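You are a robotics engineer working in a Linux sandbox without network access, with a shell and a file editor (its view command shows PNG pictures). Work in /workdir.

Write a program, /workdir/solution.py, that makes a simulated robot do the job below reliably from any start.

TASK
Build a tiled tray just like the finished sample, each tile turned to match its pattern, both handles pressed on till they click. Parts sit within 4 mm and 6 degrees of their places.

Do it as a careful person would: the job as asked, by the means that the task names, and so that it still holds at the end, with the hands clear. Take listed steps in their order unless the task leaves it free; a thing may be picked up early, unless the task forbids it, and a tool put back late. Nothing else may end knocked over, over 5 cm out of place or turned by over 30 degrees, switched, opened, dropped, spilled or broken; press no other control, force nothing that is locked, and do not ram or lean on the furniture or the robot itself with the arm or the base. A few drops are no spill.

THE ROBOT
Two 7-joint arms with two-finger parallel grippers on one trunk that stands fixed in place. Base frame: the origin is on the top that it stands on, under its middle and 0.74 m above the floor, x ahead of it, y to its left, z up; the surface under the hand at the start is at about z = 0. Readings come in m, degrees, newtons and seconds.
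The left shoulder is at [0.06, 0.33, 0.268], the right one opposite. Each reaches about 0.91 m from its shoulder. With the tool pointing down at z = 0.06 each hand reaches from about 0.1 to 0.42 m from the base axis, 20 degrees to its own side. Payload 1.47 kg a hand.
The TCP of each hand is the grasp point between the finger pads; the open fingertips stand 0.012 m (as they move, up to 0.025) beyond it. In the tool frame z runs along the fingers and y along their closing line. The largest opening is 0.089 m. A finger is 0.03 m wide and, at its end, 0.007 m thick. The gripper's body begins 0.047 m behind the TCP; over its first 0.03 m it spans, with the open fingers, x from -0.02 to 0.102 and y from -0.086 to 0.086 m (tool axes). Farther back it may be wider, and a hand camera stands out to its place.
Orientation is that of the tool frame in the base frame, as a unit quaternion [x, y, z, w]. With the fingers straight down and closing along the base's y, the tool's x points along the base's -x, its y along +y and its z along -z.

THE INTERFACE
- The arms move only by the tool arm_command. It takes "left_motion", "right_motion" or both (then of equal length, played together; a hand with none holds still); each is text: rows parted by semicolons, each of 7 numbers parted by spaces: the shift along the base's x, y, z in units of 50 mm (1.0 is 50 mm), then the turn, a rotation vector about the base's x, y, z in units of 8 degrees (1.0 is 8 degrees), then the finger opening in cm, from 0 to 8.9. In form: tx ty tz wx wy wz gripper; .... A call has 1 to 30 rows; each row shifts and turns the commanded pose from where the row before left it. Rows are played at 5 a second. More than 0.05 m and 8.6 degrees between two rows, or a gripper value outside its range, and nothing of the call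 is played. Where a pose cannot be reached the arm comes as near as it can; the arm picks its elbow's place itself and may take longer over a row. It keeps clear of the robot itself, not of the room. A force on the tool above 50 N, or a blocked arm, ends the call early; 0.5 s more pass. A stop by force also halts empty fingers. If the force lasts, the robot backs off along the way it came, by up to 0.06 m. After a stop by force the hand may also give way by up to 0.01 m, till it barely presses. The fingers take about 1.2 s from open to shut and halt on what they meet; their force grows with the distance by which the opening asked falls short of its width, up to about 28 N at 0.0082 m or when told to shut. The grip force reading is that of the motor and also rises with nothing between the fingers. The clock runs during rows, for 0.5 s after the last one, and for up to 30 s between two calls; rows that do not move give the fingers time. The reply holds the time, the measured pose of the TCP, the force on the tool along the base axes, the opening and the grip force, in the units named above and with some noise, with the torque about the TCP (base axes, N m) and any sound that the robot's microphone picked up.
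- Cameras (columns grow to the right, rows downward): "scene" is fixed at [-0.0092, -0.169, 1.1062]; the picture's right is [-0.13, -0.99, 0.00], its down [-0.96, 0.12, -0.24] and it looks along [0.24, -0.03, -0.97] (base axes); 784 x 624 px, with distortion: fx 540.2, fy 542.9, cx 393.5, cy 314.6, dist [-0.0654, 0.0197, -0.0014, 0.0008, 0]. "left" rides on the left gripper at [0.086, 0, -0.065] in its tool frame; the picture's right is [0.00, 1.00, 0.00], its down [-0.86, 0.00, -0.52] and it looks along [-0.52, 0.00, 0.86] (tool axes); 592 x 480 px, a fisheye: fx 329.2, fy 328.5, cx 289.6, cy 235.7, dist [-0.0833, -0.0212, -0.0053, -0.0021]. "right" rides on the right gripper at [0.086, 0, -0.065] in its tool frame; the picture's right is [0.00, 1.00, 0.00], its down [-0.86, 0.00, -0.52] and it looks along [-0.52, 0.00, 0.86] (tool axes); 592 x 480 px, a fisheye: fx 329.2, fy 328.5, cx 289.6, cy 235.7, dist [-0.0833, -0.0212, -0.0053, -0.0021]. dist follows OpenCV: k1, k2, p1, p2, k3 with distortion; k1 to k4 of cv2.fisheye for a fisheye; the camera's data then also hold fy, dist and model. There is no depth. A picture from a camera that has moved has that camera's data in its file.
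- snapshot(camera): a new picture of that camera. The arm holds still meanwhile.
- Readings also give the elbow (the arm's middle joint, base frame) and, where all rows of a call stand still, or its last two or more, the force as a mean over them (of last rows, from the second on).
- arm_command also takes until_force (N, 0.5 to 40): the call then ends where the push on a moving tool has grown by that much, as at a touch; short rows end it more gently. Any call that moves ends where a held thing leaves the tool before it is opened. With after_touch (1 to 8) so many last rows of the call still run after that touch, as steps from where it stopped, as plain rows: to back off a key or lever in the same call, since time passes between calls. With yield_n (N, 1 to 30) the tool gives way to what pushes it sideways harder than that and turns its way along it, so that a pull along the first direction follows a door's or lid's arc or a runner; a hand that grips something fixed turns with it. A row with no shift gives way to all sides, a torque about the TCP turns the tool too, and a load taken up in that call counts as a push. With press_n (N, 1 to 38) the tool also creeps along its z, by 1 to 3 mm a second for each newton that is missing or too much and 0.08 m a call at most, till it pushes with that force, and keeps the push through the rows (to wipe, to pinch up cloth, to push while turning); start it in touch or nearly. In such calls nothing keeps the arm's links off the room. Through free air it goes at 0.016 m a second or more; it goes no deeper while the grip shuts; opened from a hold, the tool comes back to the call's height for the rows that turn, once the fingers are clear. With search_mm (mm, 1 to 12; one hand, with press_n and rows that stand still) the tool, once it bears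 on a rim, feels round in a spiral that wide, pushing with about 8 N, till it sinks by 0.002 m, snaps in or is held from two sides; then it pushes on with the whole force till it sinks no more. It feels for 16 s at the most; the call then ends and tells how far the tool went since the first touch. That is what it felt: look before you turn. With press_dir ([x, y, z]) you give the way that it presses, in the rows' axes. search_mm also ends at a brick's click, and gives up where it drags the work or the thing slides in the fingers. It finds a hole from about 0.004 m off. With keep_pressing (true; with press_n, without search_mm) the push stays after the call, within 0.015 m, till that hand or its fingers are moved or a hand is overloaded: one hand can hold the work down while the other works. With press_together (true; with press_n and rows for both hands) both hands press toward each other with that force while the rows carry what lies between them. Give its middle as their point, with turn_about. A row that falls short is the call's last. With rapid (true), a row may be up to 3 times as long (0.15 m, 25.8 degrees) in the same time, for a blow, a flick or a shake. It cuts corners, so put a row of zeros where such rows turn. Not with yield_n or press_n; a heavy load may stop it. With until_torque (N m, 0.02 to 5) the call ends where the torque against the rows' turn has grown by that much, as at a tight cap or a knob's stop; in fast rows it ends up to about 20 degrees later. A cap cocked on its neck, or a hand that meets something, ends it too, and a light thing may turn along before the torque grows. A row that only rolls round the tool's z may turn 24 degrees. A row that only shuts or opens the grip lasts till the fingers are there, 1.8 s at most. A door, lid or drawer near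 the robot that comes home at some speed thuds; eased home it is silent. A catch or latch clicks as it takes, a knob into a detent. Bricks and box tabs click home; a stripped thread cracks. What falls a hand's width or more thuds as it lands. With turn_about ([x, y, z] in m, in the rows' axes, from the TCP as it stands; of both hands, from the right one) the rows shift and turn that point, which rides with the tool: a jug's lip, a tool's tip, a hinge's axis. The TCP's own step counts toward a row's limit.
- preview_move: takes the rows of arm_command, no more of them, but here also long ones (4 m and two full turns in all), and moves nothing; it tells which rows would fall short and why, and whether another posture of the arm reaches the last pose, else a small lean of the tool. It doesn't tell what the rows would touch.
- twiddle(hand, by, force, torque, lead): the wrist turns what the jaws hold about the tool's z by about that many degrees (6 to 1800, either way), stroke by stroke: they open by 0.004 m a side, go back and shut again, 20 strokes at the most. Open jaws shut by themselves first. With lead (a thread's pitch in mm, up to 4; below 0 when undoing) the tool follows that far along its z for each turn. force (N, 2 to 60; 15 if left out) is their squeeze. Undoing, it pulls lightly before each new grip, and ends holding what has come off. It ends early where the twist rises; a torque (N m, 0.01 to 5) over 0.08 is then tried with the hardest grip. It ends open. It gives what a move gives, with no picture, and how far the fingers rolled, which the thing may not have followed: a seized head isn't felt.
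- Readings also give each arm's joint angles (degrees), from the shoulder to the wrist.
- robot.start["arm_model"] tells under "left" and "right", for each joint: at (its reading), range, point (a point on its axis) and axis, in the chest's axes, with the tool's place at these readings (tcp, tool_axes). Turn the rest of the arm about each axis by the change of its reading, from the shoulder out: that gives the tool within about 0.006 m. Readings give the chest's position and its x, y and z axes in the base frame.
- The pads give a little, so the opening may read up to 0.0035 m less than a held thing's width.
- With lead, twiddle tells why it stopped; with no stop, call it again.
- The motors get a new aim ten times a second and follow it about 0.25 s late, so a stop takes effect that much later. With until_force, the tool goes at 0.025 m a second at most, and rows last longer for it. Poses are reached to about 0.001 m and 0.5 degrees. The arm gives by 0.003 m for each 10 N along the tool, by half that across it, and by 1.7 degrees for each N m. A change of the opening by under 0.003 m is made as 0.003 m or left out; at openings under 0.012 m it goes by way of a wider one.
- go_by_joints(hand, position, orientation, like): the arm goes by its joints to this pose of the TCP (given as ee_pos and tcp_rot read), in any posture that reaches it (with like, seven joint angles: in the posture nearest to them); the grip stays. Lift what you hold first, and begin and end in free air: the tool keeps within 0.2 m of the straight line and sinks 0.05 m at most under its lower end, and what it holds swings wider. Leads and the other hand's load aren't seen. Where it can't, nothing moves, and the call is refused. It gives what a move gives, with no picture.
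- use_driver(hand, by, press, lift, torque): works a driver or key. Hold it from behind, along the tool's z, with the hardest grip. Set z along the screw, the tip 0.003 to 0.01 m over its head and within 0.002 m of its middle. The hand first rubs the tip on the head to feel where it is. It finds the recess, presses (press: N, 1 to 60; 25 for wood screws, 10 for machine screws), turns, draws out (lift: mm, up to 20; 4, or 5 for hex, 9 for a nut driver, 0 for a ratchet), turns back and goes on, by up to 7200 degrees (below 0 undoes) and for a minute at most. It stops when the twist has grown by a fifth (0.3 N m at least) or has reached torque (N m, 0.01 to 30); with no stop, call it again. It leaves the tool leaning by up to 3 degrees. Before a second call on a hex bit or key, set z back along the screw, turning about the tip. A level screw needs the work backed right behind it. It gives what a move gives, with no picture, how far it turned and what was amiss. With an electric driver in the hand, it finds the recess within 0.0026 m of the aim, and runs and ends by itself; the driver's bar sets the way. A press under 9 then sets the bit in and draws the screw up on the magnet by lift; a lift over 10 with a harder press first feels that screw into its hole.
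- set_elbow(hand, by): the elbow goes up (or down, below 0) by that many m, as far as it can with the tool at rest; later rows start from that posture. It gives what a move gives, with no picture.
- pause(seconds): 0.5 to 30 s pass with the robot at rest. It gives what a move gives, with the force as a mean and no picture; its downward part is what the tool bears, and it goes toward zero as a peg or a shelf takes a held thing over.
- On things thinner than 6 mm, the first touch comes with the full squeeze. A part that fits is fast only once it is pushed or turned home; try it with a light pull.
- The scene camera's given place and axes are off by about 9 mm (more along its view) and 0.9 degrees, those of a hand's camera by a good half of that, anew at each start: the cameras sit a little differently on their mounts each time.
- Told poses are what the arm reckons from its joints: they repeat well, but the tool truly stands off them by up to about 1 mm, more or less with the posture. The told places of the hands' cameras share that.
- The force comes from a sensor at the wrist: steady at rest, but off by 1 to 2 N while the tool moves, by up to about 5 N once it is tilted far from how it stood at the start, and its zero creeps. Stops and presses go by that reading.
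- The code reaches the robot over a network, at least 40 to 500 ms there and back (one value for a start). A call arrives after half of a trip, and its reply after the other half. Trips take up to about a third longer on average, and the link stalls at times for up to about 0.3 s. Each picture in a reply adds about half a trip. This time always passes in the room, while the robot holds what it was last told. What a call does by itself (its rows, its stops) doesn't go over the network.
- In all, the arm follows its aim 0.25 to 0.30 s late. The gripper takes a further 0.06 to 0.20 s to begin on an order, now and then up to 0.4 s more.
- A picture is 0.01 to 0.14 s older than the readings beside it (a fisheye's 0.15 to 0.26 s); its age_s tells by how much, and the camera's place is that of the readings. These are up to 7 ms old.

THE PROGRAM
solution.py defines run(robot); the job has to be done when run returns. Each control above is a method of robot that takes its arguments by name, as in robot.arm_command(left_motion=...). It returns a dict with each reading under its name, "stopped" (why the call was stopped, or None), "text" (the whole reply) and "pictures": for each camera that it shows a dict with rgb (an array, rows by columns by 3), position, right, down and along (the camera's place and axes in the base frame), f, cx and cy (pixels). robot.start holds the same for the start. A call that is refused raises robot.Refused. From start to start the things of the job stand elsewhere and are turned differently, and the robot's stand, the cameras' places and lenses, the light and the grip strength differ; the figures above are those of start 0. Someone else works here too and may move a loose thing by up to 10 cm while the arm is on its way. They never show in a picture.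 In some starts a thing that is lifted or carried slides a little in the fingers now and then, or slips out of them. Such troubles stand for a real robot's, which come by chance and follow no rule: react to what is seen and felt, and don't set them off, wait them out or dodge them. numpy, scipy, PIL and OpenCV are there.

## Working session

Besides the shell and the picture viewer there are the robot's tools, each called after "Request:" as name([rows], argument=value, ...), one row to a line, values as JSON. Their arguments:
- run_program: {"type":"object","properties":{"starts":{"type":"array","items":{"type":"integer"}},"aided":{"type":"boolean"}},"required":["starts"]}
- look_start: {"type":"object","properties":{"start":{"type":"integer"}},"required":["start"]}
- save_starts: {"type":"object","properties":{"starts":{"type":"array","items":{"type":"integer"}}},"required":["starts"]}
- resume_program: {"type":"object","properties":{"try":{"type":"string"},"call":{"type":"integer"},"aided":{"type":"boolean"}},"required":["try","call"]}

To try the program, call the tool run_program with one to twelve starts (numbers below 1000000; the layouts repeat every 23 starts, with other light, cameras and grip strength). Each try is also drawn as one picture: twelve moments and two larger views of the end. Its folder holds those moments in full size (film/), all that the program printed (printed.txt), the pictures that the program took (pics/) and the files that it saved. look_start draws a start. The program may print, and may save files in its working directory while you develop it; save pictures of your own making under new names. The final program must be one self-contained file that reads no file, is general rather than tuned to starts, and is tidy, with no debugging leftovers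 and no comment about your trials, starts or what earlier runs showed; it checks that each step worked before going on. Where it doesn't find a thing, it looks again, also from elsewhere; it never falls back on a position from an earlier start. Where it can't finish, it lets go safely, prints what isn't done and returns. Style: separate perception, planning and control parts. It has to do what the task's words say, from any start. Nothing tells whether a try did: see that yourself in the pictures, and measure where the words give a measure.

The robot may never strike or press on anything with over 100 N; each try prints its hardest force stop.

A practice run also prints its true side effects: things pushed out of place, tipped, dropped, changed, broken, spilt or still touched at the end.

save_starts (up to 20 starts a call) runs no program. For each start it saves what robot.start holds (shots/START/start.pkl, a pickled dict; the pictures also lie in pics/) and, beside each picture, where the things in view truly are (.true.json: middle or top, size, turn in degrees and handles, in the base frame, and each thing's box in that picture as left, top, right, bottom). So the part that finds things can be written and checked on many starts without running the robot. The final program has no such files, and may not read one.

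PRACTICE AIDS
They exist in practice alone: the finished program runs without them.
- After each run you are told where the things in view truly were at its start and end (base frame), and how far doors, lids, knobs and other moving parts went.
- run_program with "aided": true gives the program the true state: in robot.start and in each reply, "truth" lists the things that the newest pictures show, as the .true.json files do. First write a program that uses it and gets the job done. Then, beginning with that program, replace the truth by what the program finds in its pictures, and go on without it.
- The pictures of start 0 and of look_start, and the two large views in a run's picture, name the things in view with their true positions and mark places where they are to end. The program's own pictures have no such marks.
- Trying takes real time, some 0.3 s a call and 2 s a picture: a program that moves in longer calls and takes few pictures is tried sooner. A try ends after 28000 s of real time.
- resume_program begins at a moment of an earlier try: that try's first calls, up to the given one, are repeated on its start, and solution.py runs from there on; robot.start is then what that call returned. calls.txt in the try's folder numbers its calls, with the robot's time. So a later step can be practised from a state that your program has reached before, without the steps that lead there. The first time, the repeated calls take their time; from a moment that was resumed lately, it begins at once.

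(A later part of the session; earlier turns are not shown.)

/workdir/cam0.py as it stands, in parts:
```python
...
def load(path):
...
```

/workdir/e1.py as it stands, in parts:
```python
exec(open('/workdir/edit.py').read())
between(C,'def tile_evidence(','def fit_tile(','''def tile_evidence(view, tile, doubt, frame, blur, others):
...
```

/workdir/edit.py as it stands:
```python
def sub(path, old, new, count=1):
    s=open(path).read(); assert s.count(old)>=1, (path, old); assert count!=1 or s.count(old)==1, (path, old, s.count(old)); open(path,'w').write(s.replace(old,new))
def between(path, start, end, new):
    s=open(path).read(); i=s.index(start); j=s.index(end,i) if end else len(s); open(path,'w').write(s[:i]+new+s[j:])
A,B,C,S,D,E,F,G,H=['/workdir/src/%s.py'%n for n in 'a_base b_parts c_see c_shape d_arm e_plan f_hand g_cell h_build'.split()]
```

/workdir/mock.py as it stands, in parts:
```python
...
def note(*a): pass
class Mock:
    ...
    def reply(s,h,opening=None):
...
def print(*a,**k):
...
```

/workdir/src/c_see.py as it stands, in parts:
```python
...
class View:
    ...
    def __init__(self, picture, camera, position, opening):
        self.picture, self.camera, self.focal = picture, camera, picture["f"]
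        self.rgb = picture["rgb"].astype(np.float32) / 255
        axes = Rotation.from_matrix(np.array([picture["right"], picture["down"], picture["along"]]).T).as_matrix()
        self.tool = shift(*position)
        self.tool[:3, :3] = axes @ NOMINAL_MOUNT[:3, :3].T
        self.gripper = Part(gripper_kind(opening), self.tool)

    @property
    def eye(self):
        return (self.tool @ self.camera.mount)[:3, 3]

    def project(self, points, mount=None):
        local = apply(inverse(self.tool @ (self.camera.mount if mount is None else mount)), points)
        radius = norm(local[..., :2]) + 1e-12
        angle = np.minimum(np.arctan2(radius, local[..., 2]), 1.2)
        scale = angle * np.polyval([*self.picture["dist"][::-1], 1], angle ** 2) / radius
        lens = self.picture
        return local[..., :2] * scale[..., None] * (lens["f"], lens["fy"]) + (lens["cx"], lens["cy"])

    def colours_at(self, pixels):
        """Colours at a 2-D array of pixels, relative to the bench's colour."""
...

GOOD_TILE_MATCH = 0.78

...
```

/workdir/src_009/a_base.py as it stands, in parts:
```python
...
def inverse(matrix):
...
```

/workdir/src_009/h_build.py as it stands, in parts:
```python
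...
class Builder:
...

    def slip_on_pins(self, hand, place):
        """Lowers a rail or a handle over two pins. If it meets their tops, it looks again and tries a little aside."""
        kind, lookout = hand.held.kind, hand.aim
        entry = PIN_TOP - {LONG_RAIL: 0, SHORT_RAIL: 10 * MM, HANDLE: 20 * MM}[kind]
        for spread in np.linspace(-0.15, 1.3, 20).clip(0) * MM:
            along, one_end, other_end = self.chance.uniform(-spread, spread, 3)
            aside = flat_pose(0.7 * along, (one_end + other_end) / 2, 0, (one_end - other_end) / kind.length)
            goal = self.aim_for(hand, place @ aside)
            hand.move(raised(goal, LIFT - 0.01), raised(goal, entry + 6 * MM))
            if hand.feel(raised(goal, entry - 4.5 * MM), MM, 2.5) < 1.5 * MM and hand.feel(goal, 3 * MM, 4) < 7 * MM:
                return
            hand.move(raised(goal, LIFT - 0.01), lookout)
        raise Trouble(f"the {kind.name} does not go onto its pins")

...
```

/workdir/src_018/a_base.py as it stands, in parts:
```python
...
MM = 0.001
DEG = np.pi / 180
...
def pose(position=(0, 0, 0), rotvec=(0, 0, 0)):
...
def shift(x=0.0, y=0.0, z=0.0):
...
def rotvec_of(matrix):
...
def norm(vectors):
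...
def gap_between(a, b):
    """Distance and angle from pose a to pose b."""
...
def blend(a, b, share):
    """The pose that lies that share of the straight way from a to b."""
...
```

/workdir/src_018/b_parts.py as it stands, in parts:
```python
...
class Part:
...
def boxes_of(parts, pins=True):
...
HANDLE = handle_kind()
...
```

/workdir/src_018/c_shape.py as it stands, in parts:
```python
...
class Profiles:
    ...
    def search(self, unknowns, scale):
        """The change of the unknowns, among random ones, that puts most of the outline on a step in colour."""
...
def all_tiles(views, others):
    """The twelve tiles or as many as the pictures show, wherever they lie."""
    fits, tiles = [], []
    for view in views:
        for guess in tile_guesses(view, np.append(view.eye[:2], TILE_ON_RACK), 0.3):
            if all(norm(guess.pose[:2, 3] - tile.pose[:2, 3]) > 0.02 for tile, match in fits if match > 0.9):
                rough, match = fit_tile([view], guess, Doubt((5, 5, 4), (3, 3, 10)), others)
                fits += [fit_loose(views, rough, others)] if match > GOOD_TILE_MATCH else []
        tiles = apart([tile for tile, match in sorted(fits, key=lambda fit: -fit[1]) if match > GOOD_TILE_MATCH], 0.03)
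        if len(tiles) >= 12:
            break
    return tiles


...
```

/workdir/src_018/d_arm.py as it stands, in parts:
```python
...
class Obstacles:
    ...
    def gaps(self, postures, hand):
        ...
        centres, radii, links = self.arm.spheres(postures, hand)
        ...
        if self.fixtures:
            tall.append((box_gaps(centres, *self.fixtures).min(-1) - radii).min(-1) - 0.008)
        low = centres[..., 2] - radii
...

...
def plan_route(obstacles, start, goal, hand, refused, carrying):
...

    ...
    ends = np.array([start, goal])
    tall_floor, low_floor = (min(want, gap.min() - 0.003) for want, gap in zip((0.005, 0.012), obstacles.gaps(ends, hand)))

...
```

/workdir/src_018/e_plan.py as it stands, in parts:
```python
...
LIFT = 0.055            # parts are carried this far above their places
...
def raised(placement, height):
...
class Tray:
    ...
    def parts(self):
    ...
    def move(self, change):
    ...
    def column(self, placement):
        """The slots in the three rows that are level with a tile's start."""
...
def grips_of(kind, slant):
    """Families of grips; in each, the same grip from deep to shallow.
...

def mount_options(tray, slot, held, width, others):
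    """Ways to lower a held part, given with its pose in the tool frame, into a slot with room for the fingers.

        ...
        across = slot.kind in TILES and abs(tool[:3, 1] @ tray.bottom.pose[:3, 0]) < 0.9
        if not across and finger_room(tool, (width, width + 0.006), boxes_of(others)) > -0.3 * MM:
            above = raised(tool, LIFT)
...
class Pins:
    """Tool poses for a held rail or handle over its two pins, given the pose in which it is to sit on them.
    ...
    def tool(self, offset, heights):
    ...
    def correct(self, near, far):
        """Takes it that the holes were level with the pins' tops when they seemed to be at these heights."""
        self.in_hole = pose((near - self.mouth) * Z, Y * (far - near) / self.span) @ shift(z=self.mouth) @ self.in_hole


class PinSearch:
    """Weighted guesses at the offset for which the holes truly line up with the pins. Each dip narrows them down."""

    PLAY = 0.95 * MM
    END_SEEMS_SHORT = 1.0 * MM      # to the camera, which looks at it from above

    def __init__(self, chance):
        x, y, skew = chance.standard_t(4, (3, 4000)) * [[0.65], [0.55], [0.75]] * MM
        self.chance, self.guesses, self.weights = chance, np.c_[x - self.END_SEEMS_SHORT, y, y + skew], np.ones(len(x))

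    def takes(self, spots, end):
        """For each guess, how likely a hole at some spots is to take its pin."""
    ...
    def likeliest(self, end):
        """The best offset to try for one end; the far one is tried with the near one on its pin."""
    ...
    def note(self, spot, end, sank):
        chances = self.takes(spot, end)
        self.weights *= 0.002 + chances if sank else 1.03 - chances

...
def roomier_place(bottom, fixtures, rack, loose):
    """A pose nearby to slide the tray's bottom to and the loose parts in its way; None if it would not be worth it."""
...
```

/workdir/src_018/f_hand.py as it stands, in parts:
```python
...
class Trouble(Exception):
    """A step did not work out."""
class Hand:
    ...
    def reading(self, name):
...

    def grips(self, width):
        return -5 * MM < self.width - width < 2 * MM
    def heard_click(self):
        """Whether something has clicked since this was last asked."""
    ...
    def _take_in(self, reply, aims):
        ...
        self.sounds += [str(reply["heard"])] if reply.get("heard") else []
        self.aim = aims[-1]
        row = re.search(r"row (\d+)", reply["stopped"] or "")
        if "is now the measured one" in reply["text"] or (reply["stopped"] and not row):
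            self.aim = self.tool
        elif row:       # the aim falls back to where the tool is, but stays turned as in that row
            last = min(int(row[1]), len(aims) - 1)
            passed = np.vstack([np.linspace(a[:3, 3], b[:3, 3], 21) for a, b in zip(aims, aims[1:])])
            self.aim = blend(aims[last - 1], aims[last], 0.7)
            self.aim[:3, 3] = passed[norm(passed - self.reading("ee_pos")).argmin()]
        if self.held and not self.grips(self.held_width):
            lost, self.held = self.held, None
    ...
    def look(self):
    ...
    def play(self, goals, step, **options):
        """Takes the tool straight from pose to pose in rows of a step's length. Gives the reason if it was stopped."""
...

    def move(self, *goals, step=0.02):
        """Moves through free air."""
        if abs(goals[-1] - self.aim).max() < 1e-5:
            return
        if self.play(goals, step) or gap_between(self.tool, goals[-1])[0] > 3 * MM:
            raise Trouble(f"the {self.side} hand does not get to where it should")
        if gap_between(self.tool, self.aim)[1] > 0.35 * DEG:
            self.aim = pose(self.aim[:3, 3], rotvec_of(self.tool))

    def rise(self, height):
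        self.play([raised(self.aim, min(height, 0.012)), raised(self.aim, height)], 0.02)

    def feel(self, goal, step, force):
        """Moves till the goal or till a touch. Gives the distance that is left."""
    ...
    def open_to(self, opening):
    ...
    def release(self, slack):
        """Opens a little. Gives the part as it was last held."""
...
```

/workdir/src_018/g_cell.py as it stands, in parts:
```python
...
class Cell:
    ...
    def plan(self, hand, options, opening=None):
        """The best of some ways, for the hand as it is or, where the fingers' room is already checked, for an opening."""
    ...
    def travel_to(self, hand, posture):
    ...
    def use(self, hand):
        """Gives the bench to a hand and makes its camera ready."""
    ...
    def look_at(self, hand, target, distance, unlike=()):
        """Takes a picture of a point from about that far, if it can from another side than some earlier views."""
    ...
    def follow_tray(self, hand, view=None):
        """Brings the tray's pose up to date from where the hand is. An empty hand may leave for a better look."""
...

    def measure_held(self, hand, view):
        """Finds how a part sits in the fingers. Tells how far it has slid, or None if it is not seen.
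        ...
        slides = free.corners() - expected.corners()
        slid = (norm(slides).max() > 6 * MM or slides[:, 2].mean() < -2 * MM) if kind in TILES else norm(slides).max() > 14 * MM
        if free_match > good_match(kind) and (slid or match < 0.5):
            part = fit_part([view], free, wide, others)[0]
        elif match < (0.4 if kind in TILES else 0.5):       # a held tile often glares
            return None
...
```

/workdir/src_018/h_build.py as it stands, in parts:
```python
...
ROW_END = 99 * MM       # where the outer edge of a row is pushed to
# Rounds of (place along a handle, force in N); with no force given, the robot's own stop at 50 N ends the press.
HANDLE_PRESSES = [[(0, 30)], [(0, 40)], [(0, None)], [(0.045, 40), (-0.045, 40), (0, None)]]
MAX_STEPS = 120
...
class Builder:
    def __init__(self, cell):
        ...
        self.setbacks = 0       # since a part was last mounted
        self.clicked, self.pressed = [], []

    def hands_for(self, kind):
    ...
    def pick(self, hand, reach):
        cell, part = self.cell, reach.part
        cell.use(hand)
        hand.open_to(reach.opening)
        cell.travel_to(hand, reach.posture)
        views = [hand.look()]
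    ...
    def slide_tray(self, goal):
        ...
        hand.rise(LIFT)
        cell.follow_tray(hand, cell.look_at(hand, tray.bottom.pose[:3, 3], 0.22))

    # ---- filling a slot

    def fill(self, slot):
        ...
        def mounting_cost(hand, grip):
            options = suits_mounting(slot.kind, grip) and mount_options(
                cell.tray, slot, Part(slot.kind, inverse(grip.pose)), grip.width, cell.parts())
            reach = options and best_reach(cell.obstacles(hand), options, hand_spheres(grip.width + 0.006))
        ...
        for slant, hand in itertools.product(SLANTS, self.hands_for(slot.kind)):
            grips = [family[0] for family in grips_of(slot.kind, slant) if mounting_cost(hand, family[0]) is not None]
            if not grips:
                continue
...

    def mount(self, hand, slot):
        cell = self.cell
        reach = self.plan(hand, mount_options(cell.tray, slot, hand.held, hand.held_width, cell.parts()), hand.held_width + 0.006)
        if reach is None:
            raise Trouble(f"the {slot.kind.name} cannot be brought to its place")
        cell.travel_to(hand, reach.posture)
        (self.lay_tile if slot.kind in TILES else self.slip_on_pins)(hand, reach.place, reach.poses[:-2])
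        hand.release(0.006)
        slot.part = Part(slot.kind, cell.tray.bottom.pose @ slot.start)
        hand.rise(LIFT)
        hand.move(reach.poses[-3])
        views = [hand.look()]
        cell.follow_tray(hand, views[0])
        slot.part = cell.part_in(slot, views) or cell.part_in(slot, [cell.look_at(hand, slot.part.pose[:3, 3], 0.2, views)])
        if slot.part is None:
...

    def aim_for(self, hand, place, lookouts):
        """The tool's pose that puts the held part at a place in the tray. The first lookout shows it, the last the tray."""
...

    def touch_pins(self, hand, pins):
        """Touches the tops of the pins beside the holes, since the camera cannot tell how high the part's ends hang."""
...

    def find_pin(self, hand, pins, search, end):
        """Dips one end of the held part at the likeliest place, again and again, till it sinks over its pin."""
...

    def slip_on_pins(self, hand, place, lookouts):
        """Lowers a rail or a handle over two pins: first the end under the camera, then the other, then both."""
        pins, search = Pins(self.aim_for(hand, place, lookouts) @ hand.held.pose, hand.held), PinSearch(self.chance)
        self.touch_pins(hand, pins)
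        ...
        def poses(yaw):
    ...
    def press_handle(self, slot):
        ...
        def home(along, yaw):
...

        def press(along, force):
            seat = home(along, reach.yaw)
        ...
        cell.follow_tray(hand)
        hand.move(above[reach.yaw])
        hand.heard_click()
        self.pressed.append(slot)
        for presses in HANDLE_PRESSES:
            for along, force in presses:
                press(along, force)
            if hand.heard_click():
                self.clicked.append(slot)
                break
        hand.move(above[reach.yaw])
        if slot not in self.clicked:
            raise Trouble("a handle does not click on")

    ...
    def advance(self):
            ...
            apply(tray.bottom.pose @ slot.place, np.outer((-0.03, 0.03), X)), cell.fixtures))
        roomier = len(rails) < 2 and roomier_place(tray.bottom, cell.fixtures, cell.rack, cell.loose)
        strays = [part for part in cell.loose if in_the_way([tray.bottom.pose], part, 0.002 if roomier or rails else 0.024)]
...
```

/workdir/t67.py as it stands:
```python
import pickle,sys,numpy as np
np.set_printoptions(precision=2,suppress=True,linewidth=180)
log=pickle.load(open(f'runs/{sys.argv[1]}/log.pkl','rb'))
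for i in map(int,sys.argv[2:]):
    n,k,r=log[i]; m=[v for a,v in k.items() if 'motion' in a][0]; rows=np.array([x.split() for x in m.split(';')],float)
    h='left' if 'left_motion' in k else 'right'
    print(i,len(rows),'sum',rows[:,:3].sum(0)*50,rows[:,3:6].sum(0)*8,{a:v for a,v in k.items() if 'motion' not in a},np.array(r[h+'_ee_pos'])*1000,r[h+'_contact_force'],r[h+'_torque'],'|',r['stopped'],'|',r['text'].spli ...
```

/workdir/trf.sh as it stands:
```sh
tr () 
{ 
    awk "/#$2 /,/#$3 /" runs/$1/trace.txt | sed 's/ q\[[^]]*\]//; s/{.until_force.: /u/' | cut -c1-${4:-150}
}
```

```bash
cd /workdir; cat > e2.py <<'E'
exec(open('/workdir/edit.py').read())
# --- hand
between(F,'''        self.aim = aims[-1]
        row = re.search''','''        if self.held and not self.grips''','''        self.aim = aims[-1]
        row = re.search(r"row (\\d+)", reply["stopped"] or "")
        if "is now the measured one" in reply["text"] or (reply["stopped"] and not row):
            self.aim = self.tool
        elif row:       # the aim falls back to where the tool is, but stays turned as in that row
            last = min(int(row[1]), len(aims) - 1)
            self.aim = pose(self.reading("ee_pos"), rotvec_of(blend(aims[last - 1], aims[last], 0.7)))
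''')
between(F,'    def move(self, *goals','    def rise(','''    def move(self, *goals, step=0.02):
        """Moves through free air. The rows are relative, so what the tool misses its goal by is made up for in the next move."""
        if abs(goals[-1] - self.aim).max() < 1e-5:
            return
        if self.play(goals, step) or gap_between(self.tool, goals[-1])[0] > 5 * MM:
            raise Trouble(f"the {self.side} hand does not get to where it should")
        distance, angle = gap_between(self.tool, self.aim)
        self.aim = pose(blend(self.aim, self.tool, 1 if distance > MM else 0.5)[:3, 3],
                        rotvec_of(self.tool if angle > 0.35 * DEG else self.aim))

''')
sub(F,'''    def grips(self, width):''','''    @property
    def nodding_torque(self):
        """The torque about the line along which the fingers close."""
        return self.reading("torque") @ self.tool[:3, 1]

    def grips(self, width):''')
# --- pins
sub(E,'''        self.in_hole = pose((near - self.mouth) * Z, Y * (far - near) / self.span) @ shift(z=self.mouth) @ self.in_hole
''','''        self.in_hole = pose((near - self.mouth) * Z, Y * (far - near) / self.span) @ shift(z=self.mouth) @ self.in_hole

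    def levers(self):
        """How far each hole lies ahead of the fingers."""
        return np.array([0, -self.span]) - self.in_hole[0, 3]

    def pivot(self, end, height):
        """Takes it that the part has turned between the fingers, so that one hole meets its pin at that height."""
        self.correct(*height * self.levers() / self.levers()[end])
''')
between(E,'''    PLAY = 0.95 * MM''','''    def takes(self''','''    PLAY = 0.95 * MM

    def __init__(self, kind, chance):
        too_short, spread = (1.4, 0.85) if kind is HANDLE else (0.6, 0.65)    # the end seems so to the camera above it
        x, y, skew = chance.standard_t(4, (3, 4000)) * [[spread], [0.55], [0.75]]
        self.chance, self.guesses, self.weights = chance, np.c_[x - too_short, y, y + skew] * MM, np.ones(len(x))

''')
sub(E,'''        self.weights *= 0.002 + chances if sank else 1.03 - chances''','''        self.weights *= 0.002 + chances if sank else (1.03, 1.15)[end] - chances''')
between(H,'    def find_pin(','    def slip_on_pins(','''    def dip(self, hand, pins, goal, end):
        """Lowers one end of the held part. Gives where its hole got to, and whether that went over the pin."""
        force, torque = np.clip(end * 0.27 / abs(pins.levers()[1]), 2, 3.2), hand.nodding_torque
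        for _ in range(3):      # a stop above the pin's top or well below it comes from rubbing
            stopped = hand.play([goal], 0.7 * MM, until_force=force)
            hole = pins.hole(hand.tool, end)
            if not stopped or -3.5 * MM < hole[2] < 0.7 * MM:
                break
        borne_up = end == 1 and hand.nodding_torque - torque < -0.16
        return hole, hole[2] < -4.3 * MM and not borne_up

    def find_pin(self, hand, pins, search, end):
        """Dips one end of the held part at the likeliest place, again and again, till it sinks over its pin."""
        over, dipped = np.array([[(3.5, 12), (-6, 2.5)], [(-5, 2.5), (-7, -7)]])[end] * MM
        way_back = []
        for _ in range(16):
            offset = search.likeliest(end)
            hand.move(*way_back, pins.tool(offset, over), step=4 * MM)
            if norm((hand.tool - pins.tool(offset, over))[:2, 3]) > 0.8 * MM:
                hand.move(pins.tool(offset, over))
            hole, sank = self.dip(hand, pins, pins.tool(offset, dipped), end)
            if hole[2] < 2 * MM:
                search.note(hole[:2], end, sank)
            if sank:
                return
            way_back = [pins.tool(offset, over)]
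            pins.pivot(end, (0.3, 0.6)[end] * min(hole[2] + 0.6 * MM, MM))
        raise Trouble(f"the {hand.held.kind.name} does not find its pin")

''')
# --- mounting
between(H,'    def mount(self, hand, slot):','        hand.release(0.006)','''    def mount(self, hand, slot):
        cell = self.cell
        for _ in range(3):      # a part that has slid in the fingers calls for a new plan
            options = mount_options(cell.tray, slot, hand.held, hand.held_width, cell.parts(), -MM)
            reach = self.plan(hand, options, hand.held_width + 0.006)
            if reach is None:
                raise Trouble(f"the {slot.kind.name} cannot be brought to its place")
            cell.travel_to(hand, reach.posture)
            if self.take_bearings(hand, reach.poses[:-2]) < 8 * MM:
                break
        else:
            raise Trouble(f"the {slot.kind.name} does not stay put in the fingers")
        self.lay_tile(hand, reach.place, reach.poses[:-2]) if slot.kind in TILES else self.slip_on_pins(hand, reach.place)
''')
between(H,'    def aim_for(','    def touch_pins(','''    def take_bearings(self, hand, lookouts):
        """Measures the held part from the first lookout and the tray from the last. Tells how far the part has slid."""
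        hand.move(lookouts[0])
        view = hand.look()
        slid = self.cell.check_held(hand, view)
        if len(lookouts) > 1:
            hand.move(lookouts[-1])
            view = hand.look()
        self.cell.follow_tray(hand, view)
        return slid

    def lay_tile(self, hand, place, lookouts):
        """Lowers a tile. One that belongs at a rail goes down a little way from it and is slid up to it."""
        tray = self.cell.tray
        side = np.sign(np.round(place[1, 3], 2))
        run_up = 0 if tray.column(place)[2].part else 3 * MM * side
        for spread in np.linspace(-0.4, 1.6, 8).clip(0) * MM:
            aside = shift(0, self.chance.uniform(-spread, spread) - run_up, 0.3 * MM)
            goal = tray.bottom.pose @ aside @ place @ inverse(hand.held.pose)
            hand.move(raised(goal, LIFT - 0.012), raised(goal, 0.024))
            left = hand.feel(goal, 3 * MM, 3)
            if left < 6 * MM:
                if run_up:
                    clear = raised(goal, max(left, 0) + 0.8 * MM)
                    hand.play([clear, shift(*tray.bottom.pose[:3, 1] * (run_up + 1.2 * MM * side)) @ clear], 2 * MM)
                return
            hand.move(raised(goal, LIFT - 0.012))
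            if self.take_bearings(hand, lookouts) > 14 * MM:
                break
        raise Trouble(f"the {hand.held.kind.name} does not go down into its place")

''')
sub(H,'def slip_on_pins(self, hand, place, lookouts):','def slip_on_pins(self, hand, place):')
sub(H,'Pins(self.aim_for(hand, place, lookouts) @ hand.held.pose, hand.held), PinSearch(self.chance)','Pins(self.cell.tray.bottom.pose @ place, hand.held), PinSearch(hand.held.kind, self.chance)')
sub(H,'Part(slot.kind, inverse(grip.pose)), grip.width, cell.parts())','Part(slot.kind, inverse(grip.pose)), grip.width, cell.parts(), 0.2 * MM)')
sub(E,'def mount_options(tray, slot, held, width, others):','def mount_options(tray, slot, held, width, others, room):')
sub(E,'into a slot with room for the fingers.','into a slot with that much room for the fingers.')
sub(E,'boxes_of(others)) > -0.3 * MM:','boxes_of(others)) > room:')
sub(H,'''            grips = [family[0] for family in grips_of(slot.kind, slant) if mounting_cost(hand, family[0]) is not None]
''','''            deepest = (next((grip for grip in family if mounting_cost(hand, grip) is not None), None)
                       for family in grips_of(slot.kind, slant))
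            grips = list(filter(None, deepest))
''')
sub(G,'''    def measure_held(self, hand, view):''','''    def check_held(self, hand, view):
        """Finds how far a part has slid in the fingers, if need be in other light and against another ground."""
        views, posture = [view], hand.posture
        while (slid := self.measure_held(hand, views[-1])) is None:
            if len(views) == 3:
                raise Trouble(f"the {hand.held.kind.name} does not sit in the fingers as it should")
            ground = blend(view.tool, self.tray.bottom.pose, len(views) / 2)[:3, 3] * (1, 1, 0)
            views.append(self.look_at(hand, ground, 0.22, views))
        if len(views) > 1:
            self.travel_to(hand, posture)
        return slid

    def measure_held(self, hand, view):''')
sub(G,'slides[:, 2].mean() < -2 * MM','slides[:, 2].mean() < -1.8 * MM')
sub(G,'''        elif match < (0.4 if kind in TILES else 0.5):       # a held tile often glares''','''        elif match < 0.5:''')
sub(C,'GOOD_TILE_MATCH = 0.78','GOOD_TILE_MATCH = 0.75')
sub(S,'if match > 0.9):','if match > 0.87):')
# --- pressing
between(H,'''        def press(along, force):''','''        cell.use(hand)
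        hand.open_to(0)
        above''','')
between(H,'''        hand.heard_click()
        self.pressed.append(slot)''','''        hand.move(above[reach.yaw])
        if slot not in''','''        hand.heard_click()
        self.pressed.append(slot)
        for along, force in HANDLE_PRESSES:
            seat = home(along, reach.yaw)
            hand.move(raised(seat, 0.01), step=8 * MM)
            hand.play([raised(seat, -0.022)], 1.5 * MM, **({"until_force": force} if force else {}))
            self.clicked += [slot] if hand.heard_click() else []
            hand.rise(0.01)
            if slot in self.clicked and along == 0:
                break
''')
sub(H,'''# Rounds of (place along a handle, force in N); with no force given, the robot's own stop at 50 N ends the press.
HANDLE_PRESSES = [[(0, 30)], [(0, 40)], [(0, None)], [(0.045, 40), (-0.045, 40), (0, None)]]''','''# Places along a handle and forces in N; with no force given, the robot's own stop at 50 N ends the press.
HANDLE_PRESSES = [(0, 30), (0, 40), (0, None), (0.045, 40), (-0.045, 40), (0, None)]''')
# --- margins, sliding
sub(D,'.min(-1) - radii).min(-1) - 0.008)','.min(-1) - radii).min(-1) - 0.003)')
sub(D,'zip((0.005, 0.012), obstacles','zip((0.007, 0.012), obstacles')
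sub(H,'''        self.clicked, self.pressed = [], []
''','''        self.failed_slides = 0
        self.clicked, self.pressed = [], []
''')
sub(H,'''        cell.use(hand)
        options = [option for slot in tray.long_rails''','''        self.failed_slides += 1
        cell.use(hand)
        options = [option for slot in tray.long_rails''')
sub(H,'''        cell.follow_tray(hand, cell.look_at(hand, tray.bottom.pose[:3, 3], 0.22))
''','''        cell.follow_tray(hand, cell.look_at(hand, tray.bottom.pose[:3, 3], 0.22))
        self.failed_slides -= gap_between(tray.bottom.pose, goal)[0] < 0.01
''')
sub(H,'roomier = len(rails) < 2 and roomier_place(','roomier = len(rails) < 2 and self.failed_slides < 3 and roomier_place(')
E
python e2.py && ./build.sh dev.py && python -c "import solution" && cat build.sh && sed -n 1,200p mock.py
```

```text
2456 solution.py
#!/bin/bash
# usage: build.sh [extra files...]  -> solution.py
cd /workdir; cat src/[a-h]_*.py "$@" > solution.py; python -m py_compile solution.py && wc -l solution.py
"""kinematic stand-in: perception is an oracle.  mock.py STARTS"""
exec(open('/workdir/ld.py').read())
import traceback
WORLDS=pickle.load(open('/workdir/worlds.pkl','rb')); VERB=os.environ.get('V')
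def note(*a): pass
class Mock:
    class Refused(Exception): pass
    def __init__(s,n):
        s.start=pickle.load(open(f'/workdir/shots/{n}/start.pkl','rb')); s.n=0; s.out=[]; s.high=0
        s.arm={h:Arm(h,s.start['arm_model'][h]) for h in ('left','right')}; s.q={h:np.array(s.start[h+'_joint angles'])*DEG for h in s.arm}
    def reply(s,h,opening=None):
        s.n+=1; T=s.arm[h].tool_poses(s.q[h]); hand=getattr(s.cell,h)
        r={h+'_ee_pos':T[:3,3],h+'_tcp_rot':Rotation.from_matrix(T[:3,:3]).as_quat(),h+'_joint angles':s.q[h]/DEG,'text':'','stopped':None}
        if hand.held and T[2,3]>s.high: s.high=T[2,3]
        if opening is not None: r[h+'_gripper_width']=hand.held_width if hand.held else .016 if abs(opening-.006)<1e-6 else opening
        return r
    def go_by_joints(s,hand,position,like,orientation): s.q[hand]=np.array(like)*DEG; return s.reply(hand)
    def arm_command(s,**kw):
        h='left' if 'left_motion' in kw else 'right'; arm=s.arm[h]; T=getattr(s.cell,h).aim.copy()
        for row in kw[h+'_motion'].split(';'):
            r=np.array(row.split(),float); p=T[:3,3]+r[:3]*.05; T=pose(rotvec=r[3:6]*8*DEG)@T; T[:3,3]=p
            q=arm.follow(s.q[h][None],T,2)[-1,0]
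            if not np.isfinite(q).all() or not arm.within_range(q,4*DEG): s.out.append('RANGE %s %s from %s in %s'%((q/DEG).round(),T[:3,3].round(3),(s.q[h]/DEG).round(),[sys._getframe(i).f_code.co_name for i in (2,3,4)])); break
            s.q[h]=q
        r=s.reply(h,r[6]/100)
        if sys._getframe(2).f_code.co_name=='touch_pins': r['stopped']='touch'
        return r
class V:
    def __init__(s,hand): s.tool=hand.tool
Hand.look=lambda s:V(s)
fit_loose=lambda v,p,o:(Part(p.kind,p.pose),1.); fit_part=lambda v,p,d,o:(Part(p.kind,p.pose),1.); fit_outlines=lambda *a:(np.eye(4),1.)
bench_colour=lambda v:np.ones(3)
def calibrate(cam,views,c): M.out.append("cal%d"%len(views)); return True
def find_rack(s):
    ps=unpk(s.world); ry=ps[0].pose[1,3]; s.fixtures,s.rack,s.area=[Part(FIXTURES,shift(y=ry))],ps[0],BENCH_TOP+(0,ry); s.loose=[p for p in ps if p.kind in TILES]
def take_stock(s,v,e):
    if s.tray is None:
        ps=unpk(s.world); s.tray=Tray(ps[1]); s.loose=ps[2:]
    if len(v)<8: M.out.append('views%d'%len(v))
    return []
Cell.find_rack,Cell.take_stock=find_rack,take_stock
def wrapm(name,f):
    g=getattr(Builder,name)
    def w(s,*a):
        t=f(s,*a); M.out.append(t)
        if VERB: print(t,flush=True)
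        return g(s,*a)
    setattr(Builder,name,w)
wrapm('pick',lambda s,h,r:(r.part.kind.name[0].upper() if h.side=='left' else r.part.kind.name[0])+('/%d'%round(tool_tilt(r.poses[0])/DEG) if tool_tilt(r.poses[0])>2*DEG else ''))
wrapm('set_down',lambda *a:'v'); wrapm('slide_tray',lambda s,g:'SLIDE%s'%((g-s.cell.tray.bottom.pose)[:2,3]*100).round()); wrapm('push_row',lambda *a:'>'); wrapm('press_handle',lambda *a:'P')
wrapm('pass_on',lambda *a:'<>')
_print=print
def print(*a,**k):
    if a and a[0]=='Setback:':
        M.out.append('!!'+(str(a[1]) if isinstance(a[1],Trouble) else traceback.format_exc())+'!!')
    else: _print(*a,**k)
MAX_SETBACKS=2; Pins.correct=lambda *a:None; Hand.heard_click=lambda s:True; wrapm('widen_gap',lambda *a:'W')
def simulate(n,world):
    global M
    M=Mock(n); c=M.cell=Cell(M); c.world=world; t=time.time(); b=Builder(c); b.build()
    print('%2d'%n,'ry %.2f'%c.rack.pose[1,3],' '.join(M.out),'| calls',M.n,'high %.2f'%M.high,'%.0fs'%(time.time()-t),flush=True)
    return c
if __name__=='__main__':
    for n in map(int,sys.argv[1:]): simulate(n,WORLDS[n])
```

```bash
cd /workdir; . trf.sh; tr 018_start25 1190 1235 170 | grep -v "^          " | head -90
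```

```text
   #1190 snap 381
       fit_loose <pick m0.97 flower tile [571.54 239.42   9.22] y-55.04 t0.0 moved [-0.57 -0.36  0.36]
   #1191 t3141 arm l p[571.5 239.5  47.1] F[0.2, 0.5, 0.5] w62.0/0   
   #1192 t3143 arm l p[571.8 239.5  24.5] F[-0.4, 0.7, 0.1] w62.0/0 u3}  
       feel <come_down [ 0.27  0.08 -0.54] [0.1  0.15 0.21]
   #1193 t3145 arm l p[571.7 239.4  24.9] F[0.0, 0.3, 0.8] w50.0/26   
   #1194 t3147 arm l p[571.3 239.5  80.4] F[0.0, 0.9, -0.3] w50.0/25   
MOUNT 
   #1195 t3151 go_ l p[405.3 128.2 129.7] F[0.0, 0.7, -0.4] w50.0/26 offlike 6  
   #1196 t3155 go_ l p[357.4 -30.4  87.9] F[0.1, 0.5, -0.2] w50.0/25 offlike 3  
   #1197 snap 382
       fit_part <measure_held m0.94 moved [-0.24  0.12  0.59] [ 0.23 -0.23  0.19]
       fit_part <measure_held m0.94 moved [0.02 0.14 0.33] [ 0.15 -0.05  0.14]
       fit_outlines <fit_tray m0.99 moved [ 0.63  0.33 -0.12] 0.04
   #1198 t3157 arm l p[357.4 -24.5  56.7] F[-0.4, 0.4, -0.6] w50.0/25   
   #1199 t3160 arm l p[357.5 -24.5  33. ] F[-0.2, 1.0, 0.3] w50.0/25 u3} stopped in row 9 (left hand): TOUCH 
       feel <lay_tile [0.38 0.17 0.21] [ 0.04  0.14 -0.02]
   #1200 t3162 arm l p[357.5 -24.5  32.9] F[0.0, 0.7, 0.0] w56.0/0   
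   #1201 t3164 arm l p[357.2 -24.9  87.8] F[0.2, 0.6, -0.4] w56.0/0   
   #1202 t3165 arm l p[357.7 -30.8  87.6] F[0.1, 0.6, 0.3] w56.0/0   
   #1203 snap 383
       fit_outlines <fit_tray m1.00 moved [-0.37 -0.13  0.41] -0.01
       fit_part <part_in m0.98 moved [-0.08  0.66  0.03] [0.2  0.33 0.03]
       gap_for <advance 53.5
FILL border tile [75.75  0.  ] cpu 1647
PICK left border tile [203.48 341.89  16.81] y-4.14 t0.1 cost 9.7 tilt 24 roll 0 along 0 open 62
   #1204 t3169 arm l p[357.7 -30.7  87.5] F[0.1, 0.7, 0.2] w62.0/0   
   #1205 t3171 go_ l p[370.2 185.2 228.4] F[0.3, 0.6, 0.1] w62.0/0 offlike 2  
   #1206 t3176 go_ l p[204.2 350.9  90.6] F[-0.4, 0.7, -0.4] w62.0/0 offlike 4  
   #1207 snap 384
       fit_loose <pick m0.97 border tile [203.31 341.42  17.54] y-4.14 t0.0 moved [-0.17 -0.46  0.73]
   #1208 t3178 arm l p[203.6 350.5  57.5] F[-0.1, 0.2, 0.0] w62.0/0   
   #1209 t3180 arm l p[203.8 350.3  40.5] F[-0.5, 0.2, 0.1] w62.0/0 u3}  
       feel <come_down [-0.19 -0.59  4.66] [ 0.25 -0.14 -0.06]
   #1210 t3182 arm l p[203.8 350.3  40.6] F[-0.4, 0.5, 0.0] w62.0/0 u3}  
       feel <come_down [-0.19 -0.59  4.76] [ 0.25 -0.14 -0.06]
>>> Setback: the fingers met something on their way down
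RECOVER 
   #1211 t3183 arm l p[204.5 350.4  40.5] F[-0.3, 0.5, 0.3] w66.0/0   
   #1212 t3185 arm l p[203.9 350.9  90.7] F[0.0, 0.0, -0.4] w66.0/0   
   #1213 t3190 go_ l p[162.9 612.6 299.7] F[0.1, 0.2, -0.1] w66.0/0 offlike 1  
   #1214 t3192 arm r p[ 289.9 -523.3  299.5] F[-2.1, -1.7, -0.5] w88.8/0   
   #1215 t3195 go_ r p[319.7 -41.8 142.2] F[-2.2, -1.5, -0.5] w88.8/0 offlike 2  
   #1216 snap 385
   #1217 t3199 go_ r p[314.  -37.4 141.9] F[-2.3, -1.6, -0.5] w88.8/0 offlike 4  
   #1218 snap 386
   #1219 t3202 go_ r p[275.5 241.2 253.7] F[-2.9, -2.2, -1.1] w88.8/0 offlike 3  
   #1220 snap 387
   #1221 t3205 go_ r p[377.2 218.9 254.4] F[-2.5, -1.9, -0.8] w88.8/0 offlike 1  
   #1222 snap 388
   #1223 t3207 go_ r p[209.8  13.5 256.7] F[-2.3, -1.6, -0.5] w88.8/0 offlike 1  
   #1224 snap 389
   #1225 t3210 go_ r p[408.7 -57.4 254.2] F[-2.3, -1.4, -0.6] w88.8/0 offlike 1  
   #1226 snap 390
   #1227 t3213 go_ r p[ 461.1 -222.1  256.4] F[-2.3, -1.7, -0.5] w88.8/0 offlike 0  
   #1228 snap 391
   #1229 t3216 go_ r p[ 454.1 -459.3  256.6] F[-2.2, -1.7, -0.5] w88.8/0 offlike 1  
   #1230 snap 392
   #1231 t3221 go_ r p[ 181.3 -467.7  254.1] F[-2.8, -2.4, -1.0] w88.8/0 offlike 2  
   #1232 snap 393
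   #1233 t3224 go_ r p[ 222.  -243.1  254.7] F[-3.1, -2.6, -1.2] w88.8/0 offlike 2  
   #1234 snap 394
       fit_outlines <fit_tray m0.97 moved [0.57 0.42 0.88] 0.05
       fit_part <part_in m0.01 moved [ 0.02  0.05 -0.36] [-0.01  0.    0.  ]
       fit_part <part_in m0.00 moved [0.01 0.02 0.05] [-0. -0. -0.]
       take_stock <g missing ['handle']
   #1235 t3257 go_ r p[333.2 -16.3 142.7] F[-2.5, -1.5, -0.5] w88.8/0 offlike 2  
```

```bash
cd /workdir; . trf.sh; grep -n "#120[89] \|#1210 " runs/018_start25/trace.txt; python t67.py 018_start25 1209 1210; grep -A9 "^PICK left border tile \[20" runs/018_start25/trace.txt | cut -c1-170 | tail -42; python - <<'E'
import pickle
s=pickle.load(open('/workdir/shots/2/start.pkl','rb'))
print(s['arm_model']['left']['range'])
E
grep -A24 "#1234 " runs/018_start25/trace.txt | cut -c1-150 | tail -22
```

```text
2231:   #1208 t3178 arm l p[203.6 350.5  57.5] q[ 13 -94 -87 177 -63  91 -83] F[-0.1, 0.2, 0.0] w62.0/0   
2232:   #1209 t3180 arm l p[203.8 350.3  40.5] q[ 12 -91 -92 177 -69  89 -84] F[-0.5, 0.2, 0.1] w62.0/0 {'until_force': 3}  
2234:   #1210 t3182 arm l p[203.8 350.3  40.6] q[ 12 -91 -92 177 -69  89 -84] F[-0.4, 0.5, 0.0] w62.0/0 {'until_force': 3}  
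1209 6 sum [  0.   0. -22.] [0. 0. 0.] {'until_force': 3} [203.8 350.3  40.5] [-0.5, 0.2, 0.1] [-0.02, -0.06, 0.02] | None | 
1210 1 sum [0. 0. 0.] [0. 0. 0.] {'until_force': 3} [203.8 350.3  40.6] [-0.4, 0.5, 0.0] [-0.07, -0.04, 0.01] | None | 
   #1204 t3169 arm l p[357.7 -30.7  87.5] q[ 48  12   3 128  -1  41 151] F[0.1, 0.7, 0.2] w62.0/0   
   #1205 t3171 go_ l p[370.2 185.2 228.4] q[ 38 -25 -16 140   1  65  93] F[0.3, 0.6, 0.1] w62.0/0 offlike 2  
   #1206 t3176 go_ l p[204.2 350.9  90.6] q[ 17 -97 -76 175 -53  95 -80] F[-0.4, 0.7, -0.4] w62.0/0 offlike 4  
   #1207 snap 384
       fit_loose <pick m0.97 border tile [203.31 341.42  17.54] y-4.14 t0.0 moved [-0.17 -0.46  0.73]
   #1208 t3178 arm l p[203.6 350.5  57.5] q[ 13 -94 -87 177 -63  91 -83] F[-0.1, 0.2, 0.0] w62.0/0   
   #1209 t3180 arm l p[203.8 350.3  40.5] q[ 12 -91 -92 177 -69  89 -84] F[-0.5, 0.2, 0.1] w62.0/0 {'until_force': 3}  
       feel <come_down [-0.19 -0.59  4.66] [ 0.25 -0.14 -0.06]
   #1210 t3182 arm l p[203.8 350.3  40.6] q[ 12 -91 -92 177 -69  89 -84] F[-0.4, 0.5, 0.0] w62.0/0 {'until_force': 3}  
--
PICK left border tile [203.09 341.6   16.6 ] y-4.20 t0.1 cost 9.5 tilt 24 roll 0 along 0 open 62
   #1323 t3532 go_ r p[ 290.  -522.9  299.5] q[-39 -36  -1 137  -1  79   1] F[-2.4, -1.4, -1.0] w0.0/22 offlike 1  
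   #1324 t3533 arm l p[162.8 612.5 299.6] q[-69 -35  -1 137   0  79  90] F[-0.6, 0.4, -0.2] w62.0/0   
   #1325 t3538 go_ l p[204.3 350.5  89.9] q[ 16 -97 -76 175 -53  95 -80] F[-0.4, 0.4, 0.2] w62.0/0 offlike 4  
   #1326 snap 436
       fit_loose <pick m0.97 border tile [203.42 341.08  17.55] y-4.08 t0.0 moved [ 0.33 -0.52  0.96]
   #1327 t3540 arm l p[203.8 350.   58.1] q[ 14 -94 -86 177 -63  92 -83] F[-0.5, 0.4, 0.2] w62.0/0   
   #1328 t3542 arm l p[204.2 350.1  40.6] q[ 13 -91 -92 177 -69  89 -84] F[-0.6, 0.3, 0.2] w62.0/0 {'until_force': 3}  
       feel <come_down [ 0.11 -0.45  4.75] [ 0.12  0.19 -0.18]
   #1329 t3544 arm l p[204.3 350.1  40.7] q[ 13 -91 -92 177 -69  89 -84] F[-0.6, 0.3, 0.2] w62.0/0 {'until_force': 3}  
--
PICK left border tile [203.02 341.51  16.2 ] y-4.17 t0.1 cost 10.4 tilt 24 roll 0 along 0 open 62
   #1382 t3706 go_ r p[ 289.7 -522.9  300.3] q[-40 -35   0 137   0  79   0] F[-2.4, -1.8, -0.8] w0.0/23 offlike 1  
   #1383 t3707 arm l p[162.7 611.7 300.1] q[-69 -36  -1 137   0  79  90] F[-0.3, 0.2, 0.2] w62.0/0   
   #1384 t3712 go_ l p[204.1 351.   89.6] q[ 16 -97 -76 175 -53  95 -80] F[-0.4, 0.3, 0.3] w62.0/0 offlike 4  
   #1385 snap 458
       fit_loose <pick m0.97 border tile [203.51 341.5   17.7 ] y-4.08 t0.0 moved [ 0.49 -0.01  1.5 ]
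   #1386 t3714 arm l p[203.9 350.4  58. ] q[ 13 -94 -87 177 -63  91 -83] F[-0.3, -0.1, 0.7] w62.0/0   
   #1387 t3716 arm l p[204.  350.9  39.7] q[ 13 -91 -92 177 -69  89 -84] F[-0.2, -0.1, 0.3] w62.0/0 {'until_force': 3}  
       feel <come_down [-0.18 -0.07  3.7 ] [ 0.17  0.12 -0.09]
   #1388 t3718 arm l p[204.1 351.   39.8] q[ 13 -91 -92 177 -69  89 -84] F[-0.2, 0.1, 0.4] w62.0/0 {'until_force': 3}  
--
PICK left border tile [202.37 341.75  15.39] y-4.18 t0.2 cost 5.4 tilt 14 roll 0 along 0 open 62
   #1461 t3951 go_ r p[ 289.2 -522.8  300.1] q[-40 -35   0 137   0  79   0] F[-2.1, -1.6, -0.9] w0.0/21 offlike 0  
   #1462 t3953 arm l p[162.6 612.2 300. ] q[-69 -35  -1 136   0  79  90] F[-0.5, -0.1, 0.6] w62.0/0   
   #1463 t3956 go_ l p[207.8 341.1  85.5] q[ 39 -62 -51 174 -42  78  28] F[-0.4, 0.7, 1.2] w62.0/0 offlike 3  
   #1464 snap 490
       fit_loose <pick m0.96 border tile [203.93 341.46  17.21] y-4.02 t0.0 moved [ 1.57 -0.29  1.81]
   #1465 t3959 arm l p[209.6 341.1  54.1] q[ 40 -54 -58 176 -47  69  28] F[-0.4, 0.1, 0.5] w62.0/0   
   #1466 t3961 arm l p[209.8 341.3  32.4] q[ 42 -48 -64 177 -52  62  29] F[-0.3, 0.5, 0.7] w62.0/0 {'until_force': 3}  
       feel <come_down [0.23 0.24 0.06] [ 0.08 -0.   -0.03]
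   #1467 t3963 arm l p[209.9 341.3  32.6] q[ 42 -48 -64 177 -52  62  29] F[-0.3, 0.1, 1.5] w50.0/25   
[[-175.0, 175.0], [-116.0, 118.0], [-175.0, 175.0], [-3.0, 181.0], [-175.0, 175.0], [-95.0, 178.0], [-175.0, 175.0]]
       fit_part <part_in m0.00 moved [0.01 0.02 0.05] [-0. -0. -0.]
       take_stock <g missing ['handle']
          rack [  0.   248.45   0.  ] y0.00 t0.0
          tray bottom [325.9  -29.36   8.88] y9.58 t0.1
          long rail [311.93  54.03  18.71] y9.54 t0.1
          long rail [ 339.71 -112.27   19.01] y9.69 t0.2
          corner tile [222.95   5.22  17.66] y99.43 t0.1
          border tile [285.88  16.44  17.68] y99.43 t0.1
          border tile [348.79  26.82  17.55] y99.56 t0.2
          corner tile [412.06  37.36  17.4 ] y9.64 t0.2
          corner tile [239.72 -96.39  17.39] y-170.59 t0.0
          border tile [302.96 -85.96  17.58] y-80.48 t0.2
          border tile [366.29 -75.35  17.17] y-80.47 t0.1
          corner tile [429.33 -64.67  17.15] y-80.44 t0.1
          border tile [231.05 -46.56  17.36] y-170.64 t0.1
          flower tile [294.04 -35.69  17.36] y9.81 t0.1
          flower tile [357.51 -24.23  17.01] y-170.39 t0.0
          loose short rail [ 352.9  -379.75   10.29] y0.36 t0.0
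          loose short rail [ 316.7  -328.07   10.1 ] y177.71 t0.0
          loose handle [ 319.07 -430.41   40.31] y0.01 t0.0
          loose border tile [202.93 340.41  17.24] y-4.12 t0.1
   #1235 t3257 go_ r p[333.2 -16.3 142.7] q[  33   -4   16  136    1   48 -132] F[-2.5, -1.5, -0.5] w88.8/0 offlike 2  
```

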